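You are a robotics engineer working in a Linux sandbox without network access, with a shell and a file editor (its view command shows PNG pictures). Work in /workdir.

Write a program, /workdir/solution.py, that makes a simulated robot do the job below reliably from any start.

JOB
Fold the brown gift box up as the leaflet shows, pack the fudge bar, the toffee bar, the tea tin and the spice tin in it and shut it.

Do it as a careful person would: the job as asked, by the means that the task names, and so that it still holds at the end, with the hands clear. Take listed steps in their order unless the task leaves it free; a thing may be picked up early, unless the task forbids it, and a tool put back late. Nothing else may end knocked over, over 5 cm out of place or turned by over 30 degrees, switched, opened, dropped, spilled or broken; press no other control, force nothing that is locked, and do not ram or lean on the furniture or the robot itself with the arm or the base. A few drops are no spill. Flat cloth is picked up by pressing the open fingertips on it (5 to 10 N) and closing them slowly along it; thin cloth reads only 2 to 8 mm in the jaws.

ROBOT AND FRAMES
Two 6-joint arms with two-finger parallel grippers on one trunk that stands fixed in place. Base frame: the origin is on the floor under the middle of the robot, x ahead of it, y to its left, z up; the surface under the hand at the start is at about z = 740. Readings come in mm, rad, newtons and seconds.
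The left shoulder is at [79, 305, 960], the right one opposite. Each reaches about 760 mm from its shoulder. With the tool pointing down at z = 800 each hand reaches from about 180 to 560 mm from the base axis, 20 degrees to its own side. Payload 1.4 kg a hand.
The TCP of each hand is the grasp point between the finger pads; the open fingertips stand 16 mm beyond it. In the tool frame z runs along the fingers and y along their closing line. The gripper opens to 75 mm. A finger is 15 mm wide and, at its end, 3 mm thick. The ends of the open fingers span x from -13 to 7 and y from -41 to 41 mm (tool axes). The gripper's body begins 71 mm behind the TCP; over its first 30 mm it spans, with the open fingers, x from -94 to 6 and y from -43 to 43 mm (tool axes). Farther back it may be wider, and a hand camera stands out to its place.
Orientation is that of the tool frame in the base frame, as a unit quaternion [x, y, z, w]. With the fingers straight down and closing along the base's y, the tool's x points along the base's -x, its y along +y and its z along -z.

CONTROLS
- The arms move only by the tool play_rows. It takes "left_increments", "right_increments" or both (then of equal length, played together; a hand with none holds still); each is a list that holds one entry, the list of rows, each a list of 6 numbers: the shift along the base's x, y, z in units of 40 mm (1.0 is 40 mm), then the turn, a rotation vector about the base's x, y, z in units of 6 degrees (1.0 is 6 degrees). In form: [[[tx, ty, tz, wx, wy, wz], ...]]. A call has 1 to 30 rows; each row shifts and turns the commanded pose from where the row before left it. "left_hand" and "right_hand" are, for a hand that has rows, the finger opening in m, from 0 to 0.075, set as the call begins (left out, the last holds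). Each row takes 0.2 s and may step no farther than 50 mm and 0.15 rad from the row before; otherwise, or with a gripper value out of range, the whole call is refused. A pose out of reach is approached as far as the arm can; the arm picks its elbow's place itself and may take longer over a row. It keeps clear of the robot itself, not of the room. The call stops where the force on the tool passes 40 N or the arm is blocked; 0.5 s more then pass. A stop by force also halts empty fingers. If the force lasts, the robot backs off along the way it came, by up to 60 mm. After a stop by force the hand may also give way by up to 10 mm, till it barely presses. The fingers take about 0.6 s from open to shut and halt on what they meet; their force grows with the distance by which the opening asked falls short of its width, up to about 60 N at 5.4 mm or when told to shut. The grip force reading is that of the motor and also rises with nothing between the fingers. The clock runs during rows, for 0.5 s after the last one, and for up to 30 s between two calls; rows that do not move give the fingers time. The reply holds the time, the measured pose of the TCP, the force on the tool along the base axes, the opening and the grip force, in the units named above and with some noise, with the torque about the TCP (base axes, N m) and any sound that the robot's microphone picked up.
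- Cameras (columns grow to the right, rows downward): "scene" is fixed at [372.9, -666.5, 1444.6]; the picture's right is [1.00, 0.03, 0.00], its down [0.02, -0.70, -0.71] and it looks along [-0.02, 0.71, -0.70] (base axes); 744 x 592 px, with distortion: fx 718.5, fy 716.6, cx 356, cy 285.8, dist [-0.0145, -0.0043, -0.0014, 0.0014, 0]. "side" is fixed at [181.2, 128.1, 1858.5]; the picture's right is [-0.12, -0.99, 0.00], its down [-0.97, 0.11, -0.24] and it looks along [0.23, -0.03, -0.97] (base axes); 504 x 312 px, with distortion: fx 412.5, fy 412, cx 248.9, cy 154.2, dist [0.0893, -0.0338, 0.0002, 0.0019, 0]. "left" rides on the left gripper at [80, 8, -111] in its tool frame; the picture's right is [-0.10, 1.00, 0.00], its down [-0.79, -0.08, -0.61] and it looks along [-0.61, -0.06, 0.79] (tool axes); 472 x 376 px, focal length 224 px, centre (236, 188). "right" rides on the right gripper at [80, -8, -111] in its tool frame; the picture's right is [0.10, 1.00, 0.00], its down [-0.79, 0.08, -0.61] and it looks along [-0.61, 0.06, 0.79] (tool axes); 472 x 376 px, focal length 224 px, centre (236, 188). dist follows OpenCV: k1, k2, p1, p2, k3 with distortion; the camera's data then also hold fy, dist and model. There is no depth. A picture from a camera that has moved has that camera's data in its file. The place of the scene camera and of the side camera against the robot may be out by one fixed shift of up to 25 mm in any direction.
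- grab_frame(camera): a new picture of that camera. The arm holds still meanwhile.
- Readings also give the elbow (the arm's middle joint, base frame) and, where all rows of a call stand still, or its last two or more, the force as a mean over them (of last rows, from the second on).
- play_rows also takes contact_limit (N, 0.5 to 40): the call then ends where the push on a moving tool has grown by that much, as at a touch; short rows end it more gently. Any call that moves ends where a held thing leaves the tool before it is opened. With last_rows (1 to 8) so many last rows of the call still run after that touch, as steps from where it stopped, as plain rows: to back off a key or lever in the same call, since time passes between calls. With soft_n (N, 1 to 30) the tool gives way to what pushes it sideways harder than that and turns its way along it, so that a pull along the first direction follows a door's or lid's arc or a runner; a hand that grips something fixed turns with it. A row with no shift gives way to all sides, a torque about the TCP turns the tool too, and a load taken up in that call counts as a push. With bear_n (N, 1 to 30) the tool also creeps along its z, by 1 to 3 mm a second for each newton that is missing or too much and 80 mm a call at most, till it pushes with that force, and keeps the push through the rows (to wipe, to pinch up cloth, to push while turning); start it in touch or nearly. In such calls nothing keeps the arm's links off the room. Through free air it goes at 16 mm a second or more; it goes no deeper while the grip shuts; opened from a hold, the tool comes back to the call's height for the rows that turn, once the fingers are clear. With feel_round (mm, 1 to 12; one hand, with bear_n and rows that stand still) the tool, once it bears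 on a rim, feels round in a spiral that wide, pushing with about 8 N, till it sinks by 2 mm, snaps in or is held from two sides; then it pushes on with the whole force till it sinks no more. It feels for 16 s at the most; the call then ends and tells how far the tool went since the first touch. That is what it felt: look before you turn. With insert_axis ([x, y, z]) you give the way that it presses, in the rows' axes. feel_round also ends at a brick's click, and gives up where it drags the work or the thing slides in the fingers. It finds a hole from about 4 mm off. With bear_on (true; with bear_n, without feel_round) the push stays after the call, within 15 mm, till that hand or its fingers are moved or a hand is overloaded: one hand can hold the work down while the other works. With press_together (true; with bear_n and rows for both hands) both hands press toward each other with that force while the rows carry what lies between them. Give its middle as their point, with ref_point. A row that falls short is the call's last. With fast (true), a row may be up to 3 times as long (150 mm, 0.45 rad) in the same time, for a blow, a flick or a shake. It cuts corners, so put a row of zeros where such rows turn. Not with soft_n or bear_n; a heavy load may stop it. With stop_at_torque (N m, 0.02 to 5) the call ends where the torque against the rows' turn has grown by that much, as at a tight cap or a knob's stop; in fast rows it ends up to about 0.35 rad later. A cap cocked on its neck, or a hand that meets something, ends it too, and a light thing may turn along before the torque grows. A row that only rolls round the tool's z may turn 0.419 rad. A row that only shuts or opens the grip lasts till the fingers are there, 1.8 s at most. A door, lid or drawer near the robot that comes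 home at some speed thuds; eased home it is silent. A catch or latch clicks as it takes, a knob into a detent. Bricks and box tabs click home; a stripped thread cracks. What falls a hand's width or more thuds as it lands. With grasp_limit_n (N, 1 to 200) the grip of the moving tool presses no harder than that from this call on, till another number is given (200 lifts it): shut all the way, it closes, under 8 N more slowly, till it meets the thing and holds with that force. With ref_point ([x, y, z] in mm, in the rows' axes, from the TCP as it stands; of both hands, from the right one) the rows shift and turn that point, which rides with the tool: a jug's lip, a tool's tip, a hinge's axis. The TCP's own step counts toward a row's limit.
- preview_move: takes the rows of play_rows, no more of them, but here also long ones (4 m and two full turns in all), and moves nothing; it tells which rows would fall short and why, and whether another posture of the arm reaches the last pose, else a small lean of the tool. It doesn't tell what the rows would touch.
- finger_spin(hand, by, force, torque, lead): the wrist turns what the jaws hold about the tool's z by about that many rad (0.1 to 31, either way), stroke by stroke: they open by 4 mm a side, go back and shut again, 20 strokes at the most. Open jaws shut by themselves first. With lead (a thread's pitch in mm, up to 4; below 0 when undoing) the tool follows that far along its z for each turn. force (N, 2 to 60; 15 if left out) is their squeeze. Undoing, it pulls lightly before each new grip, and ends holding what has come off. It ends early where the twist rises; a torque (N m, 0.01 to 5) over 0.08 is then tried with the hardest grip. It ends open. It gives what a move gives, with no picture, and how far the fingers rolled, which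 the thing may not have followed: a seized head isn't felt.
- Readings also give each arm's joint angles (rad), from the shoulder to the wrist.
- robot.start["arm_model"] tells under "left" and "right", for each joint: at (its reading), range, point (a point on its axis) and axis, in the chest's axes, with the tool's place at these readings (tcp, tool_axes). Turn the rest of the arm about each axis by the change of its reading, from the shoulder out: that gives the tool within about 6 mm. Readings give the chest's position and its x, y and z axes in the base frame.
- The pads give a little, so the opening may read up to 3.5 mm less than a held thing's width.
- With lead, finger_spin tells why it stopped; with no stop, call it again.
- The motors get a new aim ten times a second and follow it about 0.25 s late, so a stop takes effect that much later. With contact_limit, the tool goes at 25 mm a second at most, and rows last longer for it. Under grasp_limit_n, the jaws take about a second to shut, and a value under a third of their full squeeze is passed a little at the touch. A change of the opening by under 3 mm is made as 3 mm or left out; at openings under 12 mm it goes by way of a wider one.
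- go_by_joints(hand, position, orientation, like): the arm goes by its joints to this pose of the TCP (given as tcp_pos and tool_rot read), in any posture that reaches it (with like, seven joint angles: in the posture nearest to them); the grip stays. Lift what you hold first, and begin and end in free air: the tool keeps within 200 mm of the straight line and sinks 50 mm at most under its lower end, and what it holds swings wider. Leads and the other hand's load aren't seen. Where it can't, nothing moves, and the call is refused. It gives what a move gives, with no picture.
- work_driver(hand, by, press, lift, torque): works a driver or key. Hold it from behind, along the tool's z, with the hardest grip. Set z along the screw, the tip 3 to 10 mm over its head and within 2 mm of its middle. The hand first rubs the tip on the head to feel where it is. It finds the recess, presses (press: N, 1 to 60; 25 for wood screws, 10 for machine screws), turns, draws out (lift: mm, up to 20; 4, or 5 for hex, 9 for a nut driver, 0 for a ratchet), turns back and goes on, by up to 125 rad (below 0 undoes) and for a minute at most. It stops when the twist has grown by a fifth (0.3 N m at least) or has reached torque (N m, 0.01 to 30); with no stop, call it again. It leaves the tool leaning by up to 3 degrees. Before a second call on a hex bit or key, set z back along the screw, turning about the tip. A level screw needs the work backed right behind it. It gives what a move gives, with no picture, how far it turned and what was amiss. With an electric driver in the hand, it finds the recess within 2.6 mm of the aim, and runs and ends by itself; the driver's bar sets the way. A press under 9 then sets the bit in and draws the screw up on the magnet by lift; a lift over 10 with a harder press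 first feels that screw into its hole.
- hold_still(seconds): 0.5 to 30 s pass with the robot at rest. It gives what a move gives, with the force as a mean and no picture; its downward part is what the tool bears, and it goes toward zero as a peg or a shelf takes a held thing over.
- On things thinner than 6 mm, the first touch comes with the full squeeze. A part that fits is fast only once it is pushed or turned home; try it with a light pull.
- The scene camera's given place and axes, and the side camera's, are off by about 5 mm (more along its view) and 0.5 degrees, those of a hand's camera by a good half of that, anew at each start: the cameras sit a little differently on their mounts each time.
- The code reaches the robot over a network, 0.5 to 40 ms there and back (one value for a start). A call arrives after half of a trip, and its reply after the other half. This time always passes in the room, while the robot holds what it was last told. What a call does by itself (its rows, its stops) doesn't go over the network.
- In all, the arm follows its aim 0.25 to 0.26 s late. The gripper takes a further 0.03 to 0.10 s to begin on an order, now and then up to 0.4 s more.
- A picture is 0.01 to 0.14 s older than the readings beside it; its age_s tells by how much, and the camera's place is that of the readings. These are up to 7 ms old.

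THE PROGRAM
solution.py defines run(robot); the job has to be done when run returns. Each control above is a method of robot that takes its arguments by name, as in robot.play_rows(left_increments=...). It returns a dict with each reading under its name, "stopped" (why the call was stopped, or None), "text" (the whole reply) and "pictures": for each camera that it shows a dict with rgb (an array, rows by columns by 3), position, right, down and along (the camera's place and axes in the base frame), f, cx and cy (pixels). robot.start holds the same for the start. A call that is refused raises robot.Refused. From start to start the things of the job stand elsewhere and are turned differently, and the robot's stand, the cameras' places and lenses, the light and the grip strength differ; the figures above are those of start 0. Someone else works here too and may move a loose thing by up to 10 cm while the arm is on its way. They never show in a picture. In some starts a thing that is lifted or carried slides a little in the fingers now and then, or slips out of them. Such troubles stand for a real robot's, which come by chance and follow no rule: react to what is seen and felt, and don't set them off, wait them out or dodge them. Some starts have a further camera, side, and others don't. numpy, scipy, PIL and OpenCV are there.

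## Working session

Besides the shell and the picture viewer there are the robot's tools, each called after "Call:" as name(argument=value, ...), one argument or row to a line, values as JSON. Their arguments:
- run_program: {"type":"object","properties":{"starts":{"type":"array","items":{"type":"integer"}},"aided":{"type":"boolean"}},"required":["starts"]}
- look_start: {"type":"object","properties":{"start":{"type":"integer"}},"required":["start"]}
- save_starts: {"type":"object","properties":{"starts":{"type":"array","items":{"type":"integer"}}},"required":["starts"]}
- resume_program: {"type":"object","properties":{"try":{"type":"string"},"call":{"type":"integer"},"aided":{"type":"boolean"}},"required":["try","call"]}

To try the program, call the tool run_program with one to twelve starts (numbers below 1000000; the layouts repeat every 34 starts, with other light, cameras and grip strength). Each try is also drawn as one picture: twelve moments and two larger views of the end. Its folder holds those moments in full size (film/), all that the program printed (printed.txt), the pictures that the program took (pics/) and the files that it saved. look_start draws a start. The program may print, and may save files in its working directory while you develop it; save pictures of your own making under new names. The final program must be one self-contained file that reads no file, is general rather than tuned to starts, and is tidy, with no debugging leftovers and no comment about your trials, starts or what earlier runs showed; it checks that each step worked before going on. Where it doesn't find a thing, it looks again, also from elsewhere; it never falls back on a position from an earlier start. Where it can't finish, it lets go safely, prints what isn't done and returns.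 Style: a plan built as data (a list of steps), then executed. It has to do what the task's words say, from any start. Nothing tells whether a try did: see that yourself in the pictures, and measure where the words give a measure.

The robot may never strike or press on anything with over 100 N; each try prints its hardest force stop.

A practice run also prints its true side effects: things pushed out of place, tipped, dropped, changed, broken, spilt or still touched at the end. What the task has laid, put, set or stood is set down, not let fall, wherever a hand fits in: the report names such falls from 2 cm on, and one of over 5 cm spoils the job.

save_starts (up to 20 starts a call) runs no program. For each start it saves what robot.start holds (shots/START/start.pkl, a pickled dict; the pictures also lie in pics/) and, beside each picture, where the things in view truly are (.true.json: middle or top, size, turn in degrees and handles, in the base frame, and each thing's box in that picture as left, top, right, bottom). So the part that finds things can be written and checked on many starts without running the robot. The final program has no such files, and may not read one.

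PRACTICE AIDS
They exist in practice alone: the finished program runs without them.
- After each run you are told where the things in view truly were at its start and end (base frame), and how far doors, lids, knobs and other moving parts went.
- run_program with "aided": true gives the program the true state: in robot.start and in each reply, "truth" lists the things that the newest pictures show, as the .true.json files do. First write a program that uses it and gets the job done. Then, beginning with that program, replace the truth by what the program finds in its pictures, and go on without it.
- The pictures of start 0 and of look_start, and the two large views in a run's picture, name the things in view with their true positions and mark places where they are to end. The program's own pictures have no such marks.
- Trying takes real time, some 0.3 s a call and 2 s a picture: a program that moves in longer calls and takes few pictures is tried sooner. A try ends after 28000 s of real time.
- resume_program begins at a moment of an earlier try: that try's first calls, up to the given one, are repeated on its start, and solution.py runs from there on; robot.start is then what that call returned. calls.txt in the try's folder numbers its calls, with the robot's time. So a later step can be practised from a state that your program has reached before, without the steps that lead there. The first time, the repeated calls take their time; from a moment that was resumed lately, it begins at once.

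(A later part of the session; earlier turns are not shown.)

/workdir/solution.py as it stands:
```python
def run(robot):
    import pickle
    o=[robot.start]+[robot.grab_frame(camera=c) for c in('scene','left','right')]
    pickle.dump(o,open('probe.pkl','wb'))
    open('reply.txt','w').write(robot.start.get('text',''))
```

```bash
cd /workdir && ls && wc -l src/*.py
```

```text
__pycache__
core.py
pics
runs
shots
solution.py
src
start0
tmp
tools
  337 src/a_base.py
  258 src/b_see.py
  197 src/c_look.py
  485 src/d_fold.py
  155 src/e_pack.py
   84 src/f_job.py
 1516 total
```

```bash
cd /workdir && cp core.py solution.py && cat src/a_base.py
```

```text
"""Folds the gift box, packs the four sweets into it and shuts it. Lengths are in mm, angles in degrees."""
from collections import namedtuple
from contextlib import suppress
from itertools import product

import cv2
import numpy as np
from scipy.ndimage import gaussian_filter1d, map_coordinates, maximum_filter1d
from scipy.optimize import least_squares
from scipy.spatial.transform import Rotation

TABLE = 740.0
CARD = 2.7
UP = np.array([0.0, 0.0, 1.0])


class Trouble(Exception):
    """A step did not go as planned."""


def require(condition, complaint):
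    if not condition:
        raise Trouble(complaint)


# ---------------------------------------------------------------- geometry

def sin(angle):
    return np.sin(np.radians(angle))


def cos(angle):
    return np.cos(np.radians(angle))


def norm(vector):
    return np.linalg.norm(vector, axis=-1)


def unit(vector):
    vector = np.asarray(vector, float)
    return vector / (norm(vector)[..., None] + 1e-12)


def heading(vector):
    return np.degrees(np.arctan2(vector[1], vector[0]))


def turn(axis, angle):
    return Rotation.from_rotvec(unit(axis) * np.radians(angle)).as_matrix()


def frame(rotation=np.eye(3), origin=(0, 0, 0)):
    matrix = np.eye(4)
    matrix[:3, :3], matrix[:3, 3] = rotation, origin
    return matrix


def on_table(x, y, yaw):
    return frame(turn(UP, yaw), (x, y, TABLE))


def twist(values):
    return frame(Rotation.from_rotvec(np.radians(values[3:])).as_matrix(), values[:3])


def nudged(pose, values):
    """A pose slid along the table and turned on the spot."""
    return frame(turn(UP, values[2]) @ pose[:3, :3], pose[:3, 3] + (*values[:2], 0))


def inverse(matrix):
    return frame(matrix[:3, :3].T, -matrix[:3, :3].T @ matrix[:3, 3])


def place(matrix, points):
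    return np.asarray(points, float) @ matrix[:3, :3].T + matrix[:3, 3]


def place_each(matrices, points):
    return np.einsum('nij,nj->ni', matrices[:, :3, :3], points) + matrices[:, :3, 3]


def gap(first, second):
    """The shift and the rotation vector (rad) that lead from one pose to another."""
    return second[:3, 3] - first[:3, 3], Rotation.from_matrix(second[:3, :3] @ first[:3, :3].T).as_rotvec()


def between(first, second, share):
    shift, spin = gap(first, second)
    return frame(Rotation.from_rotvec(spin * share).as_matrix() @ first[:3, :3], first[:3, 3] + shift * share)


# ---------------------------------------------------------------- arms

TIP = np.array([-1.0, 0.0, 16.0])
JOINTS = [0, 1, 3, 4, 5, 6]
STIFFNESS = np.array([80.0, 85.0, 85.0, 15.0, 11.0, 11.0]) * 1000      # N mm / rad
FRICTION_LAG = np.radians([0.35, 0.75, 0.55, 0.5, 0.5, 0.4])
BACKLASH = np.radians([0.11, 0, 0, 0, 0, 0])
SAG = np.radians([0.06, 0.06, 0.09, 0.6, 0.4, 0.4]) / 1000                  # rad / N mm
STRAIGHTEST_ELBOW = np.radians(20)
BASE_LEAN = (-0.15, -0.65)
ERROR_SPREAD = np.r_[0.6, 0.8, 0.8, 2.5, 1.5, 2.5, [0.4] * 2, [2.0] * 3, [2.5] * 3, [0.25] * 3]
LINK_WEIGHTS = 9.81 * np.array([1.2, 1.0, 0.45, 0.4, 0.7])

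Way = namedtuple('Way', 'pose wrench', defaults=[np.zeros(6)])


def way(site, point, tilt=0, lean=0, shift=0, force=(0, 0, 0), force_shift=0):
    """A pose of the fingertips, and the force they are to give, in a site's axes.

    The jaws close along the site's x and the camera stands toward its y. A tilt points the fingers toward x,
    a lean brings the wrist toward y. The middle of the jaws lies by shift beside the point, the force by force_shift.
    """
    axes = site[:3, :3]
    z = axes @ (cos(lean) * sin(tilt), -sin(lean), -cos(lean) * cos(tilt))
    x = axes @ (sin(lean) * sin(tilt), cos(lean), -sin(lean) * cos(tilt))
    across = axes @ (cos(tilt), 0, sin(tilt))
    rotation = np.stack([x, np.cross(z, x), z], 1)
    push = axes @ np.asarray(force, float)
    lever = rotation @ TIP + across * (force_shift - shift)
    return Way(frame(rotation, place(site, point) + across * shift - rotation @ TIP), np.r_[push, np.cross(lever, push)])


def camera_pose(data):
    return frame(Rotation.from_matrix(np.stack([data['right'], data['down'], data['along']], 1)).as_matrix(), data['position'])


class Arm:
    """One soft arm: its kinematics, the error of its readings, and the commands that give a pose and a force."""

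    def __init__(self, name, start):
        model, chest = start['arm_model'][name], np.array(start['chest position'])
        self.name, self.side = name, 1 if name == 'left' else -1
        self.zero = np.array(model['at'])[JOINTS]
        self.limits = np.array(model['range'])[JOINTS].T
        self.limits[0, 2] = STRAIGHTEST_ELBOW
        self.points = np.array(model['point'])[JOINTS] + chest
        self.axes = unit(np.array(model['axis'])[JOINTS])
        self.tool = frame(Rotation.from_matrix(np.array(model['tool_axes']).T).as_matrix(), model['tcp'] + chest)
        self.base = np.array([*self.points[0, :2], TABLE])
        self.ahead = self.solve(way(on_table(410, 280 * self.side, 90), (0, 0, 60)).pose)
        self.bias, self.sense, self.sent = np.zeros(6), np.zeros(6), None
        self.assume(np.zeros(len(ERROR_SPREAD)))
        self.take(start)
        self.restart()
        self.camera = inverse(self.read) @ camera_pose(start['pictures'][name])

    def assume(self, errors):
        """Sets the joints' offsets, the lean of the base, the miss of the tool when it is straight ahead, and the camera's seat."""
        offsets, lean, miss, mount = np.split(errors * ERROR_SPREAD, (6, 8, 11))
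        self.offsets, self.mount, self.stand = np.radians(offsets), twist(mount), twist([0, 0, 0, *lean + BASE_LEAN, 0])
        self.stand[:3, 3] = gap(self.true_pose(self.ahead), self.chain(self.ahead)[0])[0] + miss

    def chain(self, joints):
        matrix, axes, points = np.eye(4), [], []
        turns = Rotation.from_rotvec(self.axes * (joints - self.zero)[:, None]).as_matrix()
        for axis, point, rotation in zip(self.axes, self.points, turns):
            axes.append(matrix[:3, :3] @ axis)
            points.append(place(matrix, point))
            matrix = matrix @ frame(rotation, point - rotation @ point)
        return matrix @ self.tool, np.array(axes), np.array(points)

    def jacobian(self, joints):
        pose, axes, points = self.chain(joints)
        return pose, np.vstack([np.cross(axes, pose[:3, 3] - points).T, axes.T])

    def solve(self, pose, joints=None):
        """The joint angles that give a pose, regardless of their limits, or None."""
        if joints is None:
            joints = np.array([-self.side * np.radians(heading(pose[:3, 3] - self.base)), 0.6, 1.4, 0.8, 1.57, 0.0])
        weights = np.array([1, 1, 1, 200, 200, 200.0])
        for _ in range(30):
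            reached, jacobian = self.jacobian(joints)
            error = np.concatenate(gap(reached, pose)) * weights
            if norm(error) < 0.02:
                break
            jacobian = jacobian * weights[:, None]
            step = np.linalg.solve(jacobian.T @ jacobian + 20 * np.eye(6), jacobian.T @ error)
            joints = joints + step * min(1, 0.4 / abs(step).max())
        return (joints + np.pi) % (2 * np.pi) - np.pi if norm(error) < 0.5 else None

    def flex(self, joints):
        """How far the links stand off their motors."""
        pose, axes, points = self.chain(joints)
        centres = np.array([*(points[1:4] + points[2:5]) / 2, points[5], place(pose, (-35, 0, -85))])
        levers = [LINK_WEIGHTS[max(j - 1, 0):] @ (centres[max(j - 1, 0):] - points[j]) for j in range(6)]
        return self.offsets - SAG * np.cross(axes, levers)[:, 2]

    def true_pose(self, joints, torques=0):
        return self.stand @ self.chain(joints + self.flex(joints) - SAG * torques)[0]

    def take(self, reply):
        self.read = frame(Rotation.from_quat(reply[self.name + '_tool_rot']).as_matrix(), reply[self.name + '_tcp_pos'])
        joints = np.array(reply[self.name + '_joint angles'])[JOINTS]
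        exact = self.solve(self.read, joints)
        self.joints = (joints if exact is None else exact) - BACKLASH * self.sense
        self.width = reply[self.name + '_width']
        self.torques = np.zeros(6) if self.sent is None else STIFFNESS * (self.sent - self.joints)
        self.pose = self.true_pose(self.joints, self.torques)

    def restart(self):
        """Plans on from where the arm stands."""
        self.pose = self.true_pose(self.joints)
        self.goal, self.command, self.aim, self.sense = Way(self.pose), self.read, self.joints, np.zeros(6)

    def trim(self):
        """In free air: learns by how much the joints tend to fall short of their aim."""
        self.bias = self.bias + 0.2 * np.clip(self.aim - self.joints, -0.015, 0.015)

    def tip(self, site):
        return place(inverse(site) @ self.pose, TIP)

    def posture(self, goal, near=None):
        """The motor angles at a goal and how far beyond them they have to be sent; None if it is out of reach."""
        links = self.solve(inverse(self.stand) @ goal.pose, near)
        if links is None:
            return None
        torques = self.jacobian(links)[1].T @ goal.wrench
        return links - self.flex(links) + SAG * torques, torques / STIFFNESS

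    def room(self, joints, opening=75):
        """The least margin of a posture: degrees to a joint limit, or half the mm to the robot's chest."""
        body = [(x, y, z) for x in (-94, 6) for y in (-43, 43) for z in (-62, -95)]
        body += [(x, sign * (opening / 2 + y), z) for x, y, z in ((0, 3, 16), (6, 26, -44), (-90, 26, -48)) for sign in (-1, 1)]
        balls = np.array([(*p, 0) for p in body] + [(-44, 0, -130, 32), (-44, 0, -190, 35), (80, 8 * self.side, -111, 25)])
        x, _, z = place(self.chain(joints)[0], balls[:, :3]).T
        chest = np.hypot(np.maximum(x - 150, 0), np.maximum(abs(z - 822) - 30, 0)) - balls[:, 3] - 15
        return min(np.degrees(np.minimum(joints - self.limits[0], self.limits[1] - joints)).min(), chest.min() / 2)

    def margin(self, goals, opening=75):
        """The least margin along some goals; below zero if one is out of reach."""
        least, near = np.inf, None
        for goal in goals:
            posture = self.posture(goal, near)
            if posture is None:
                return -100
            near = posture[0]
            least = min(least, self.room(near, opening), self.room(near + posture[1], opening))
        return least

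    def around(self, pose):
        """A pose and more and more distant stand-ins for it, toward and away from the arm's base."""
        inward = unit((self.base - pose[:3, 3]) * (1, 1, 0))
        return [Way(frame(origin=inward * back) @ pose) for back in sorted(range(200, -100, -10), key=abs)]

    def nearest(self, goal):
        """The goal nearest to one in free air that is within reach."""
        return next((each for each in self.around(goal.pose) if self.margin([each]) > 2.5), goal)

    def aloft(self, pose, height, near):
        """A posture over a pose, with the fingertips at least at a height over the table. The wrist may pitch."""
        for goal in self.around(frame(origin=UP * max(0, TABLE + height - place(pose, TIP)[2])) @ pose):
            posture = self.posture(goal, near)
            if posture:
                joints = np.clip(posture[0], self.limits[0] + 0.06, self.limits[1] - 0.06)
                if (abs(joints - posture[0]) < (0.05, 0.05, 0.02, 0.6, 0.05, 0.2)).all() and self.room(joints) > 1:
                    return joints
        raise Trouble(f'the {self.name} hand cannot reach')

    def advance(self, goal):
        """The row that takes the arm on to a goal close by."""
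        posture = self.posture(goal, self.aim)
        require(posture and (abs(posture[0] - np.clip(posture[0], *self.limits)) < 0.03).all(), f'the {self.name} hand cannot reach')
        joints, load = posture
        self.sense = np.clip(self.sense + (joints - self.aim) / np.radians(0.15), -1, 1)
        sent = np.clip(joints + load + self.sense * FRICTION_LAG + self.bias, self.limits[0] + 0.02, self.limits[1] - 0.02)
        command = self.chain(sent)[0]
        shift, spin = gap(self.command, command)
        self.goal, self.command, self.aim, self.sent = goal, command, joints, joints + load
        return np.r_[shift / 40, np.degrees(spin) / 6]


class Hands:
    """Plays paths on the robot."""

    def __init__(self, robot):
        self.robot, self.reply, self.heard = robot, robot.start, ''
        self.arms = [Arm(name, robot.start) for name in ('left', 'right')]

    def take(self, reply):
        self.reply = reply
        self.heard += reply['text'].partition('heard:')[2].partition('\n')[0]
        for arm in self.arms:
            arm.take(reply)

    def move(self, arm, goals=(), grip=None, step=20, swing=5, rest=0, **options):
        """Goes through the goals in straight lines, by at most step mm and swing degrees a row."""
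        before, rows = (arm.goal, arm.command, arm.aim, arm.sense), []
        try:
            for goal in [goals] if isinstance(goals, Way) else goals:
                last = arm.goal
                shift, spin = gap(last.pose, goal.pose)
                change = goal.wrench - last.wrench
                count = int(np.ceil(max(norm(shift) / step, np.degrees(norm(spin)) / swing, norm(change[:3]) / 9, 0.1) - 0.02))
                for share in np.arange(1, count + 1) / count:
                    row = arm.advance(Way(between(last.pose, goal.pose, share), last.wrench + change * share))
                    parts = int(max(norm(row[:3]) / 1.22, norm(row[3:]) / 1.4)) + 1
                    rows += [(row / parts).tolist()] * parts
        except Trouble:
            arm.goal, arm.command, arm.aim, arm.sense = before
            raise
        rows += [[0.0] * 6] * max(rest, not rows)
        if grip is not None:
            options = {arm.name + '_hand': min(grip, 75) / 1000, 'grasp_limit_n': 200, **options}
        for first in range(0, len(rows), 30):
            self.take(self.robot.play_rows(**{arm.name + '_increments': [rows[first:first + 30]]}, **options))
            if self.reply['stopped'] or 'out of reach' in self.reply['text']:
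                for each in self.arms:
                    self.recover(each)
                raise Trouble(f'the {arm.name} hand was held up')

    def recover(self, arm):
        """Makes the robot's commanded pose known again after a move that fell short."""
        here = arm.read
        try:
            self.take(self.robot.go_by_joints(hand=arm.name, position=here[:3, 3].tolist(),
                                              orientation=Rotation.from_matrix(here[:3, :3]).as_quat().tolist()))
        except self.robot.Refused:
            pass
        arm.restart()
        arm.command = here

    def travel(self, arm, goal, height=100, grip=None):
        """Rises to a height over the table, swings over by the joints and comes down to a goal in free air."""
        ends = arm.aloft(arm.goal.pose, height, arm.aim), arm.aloft(goal.pose, height, None)
        if arm.goal.wrench.any():
            self.move(arm, Way(arm.goal.pose))
        count = int(abs(ends[1] - ends[0]).max() / 0.35) + 2
        path = [Way(arm.true_pose(joints)) if arm.room(joints) > 1 else arm.nearest(Way(arm.true_pose(joints)))
                for joints in np.linspace(*ends, count)]
        if grip is not None and abs(grip - arm.width) > 4 and arm.goal.pose[2, 3] < TABLE + 80:
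            self.move(arm, path.pop(0), step=38, swing=7.5)
        self.move(arm, [*path, goal], grip=grip, step=38, swing=7.5)
        if arm.width < 1 or arm.width > 72:
            arm.trim()
```

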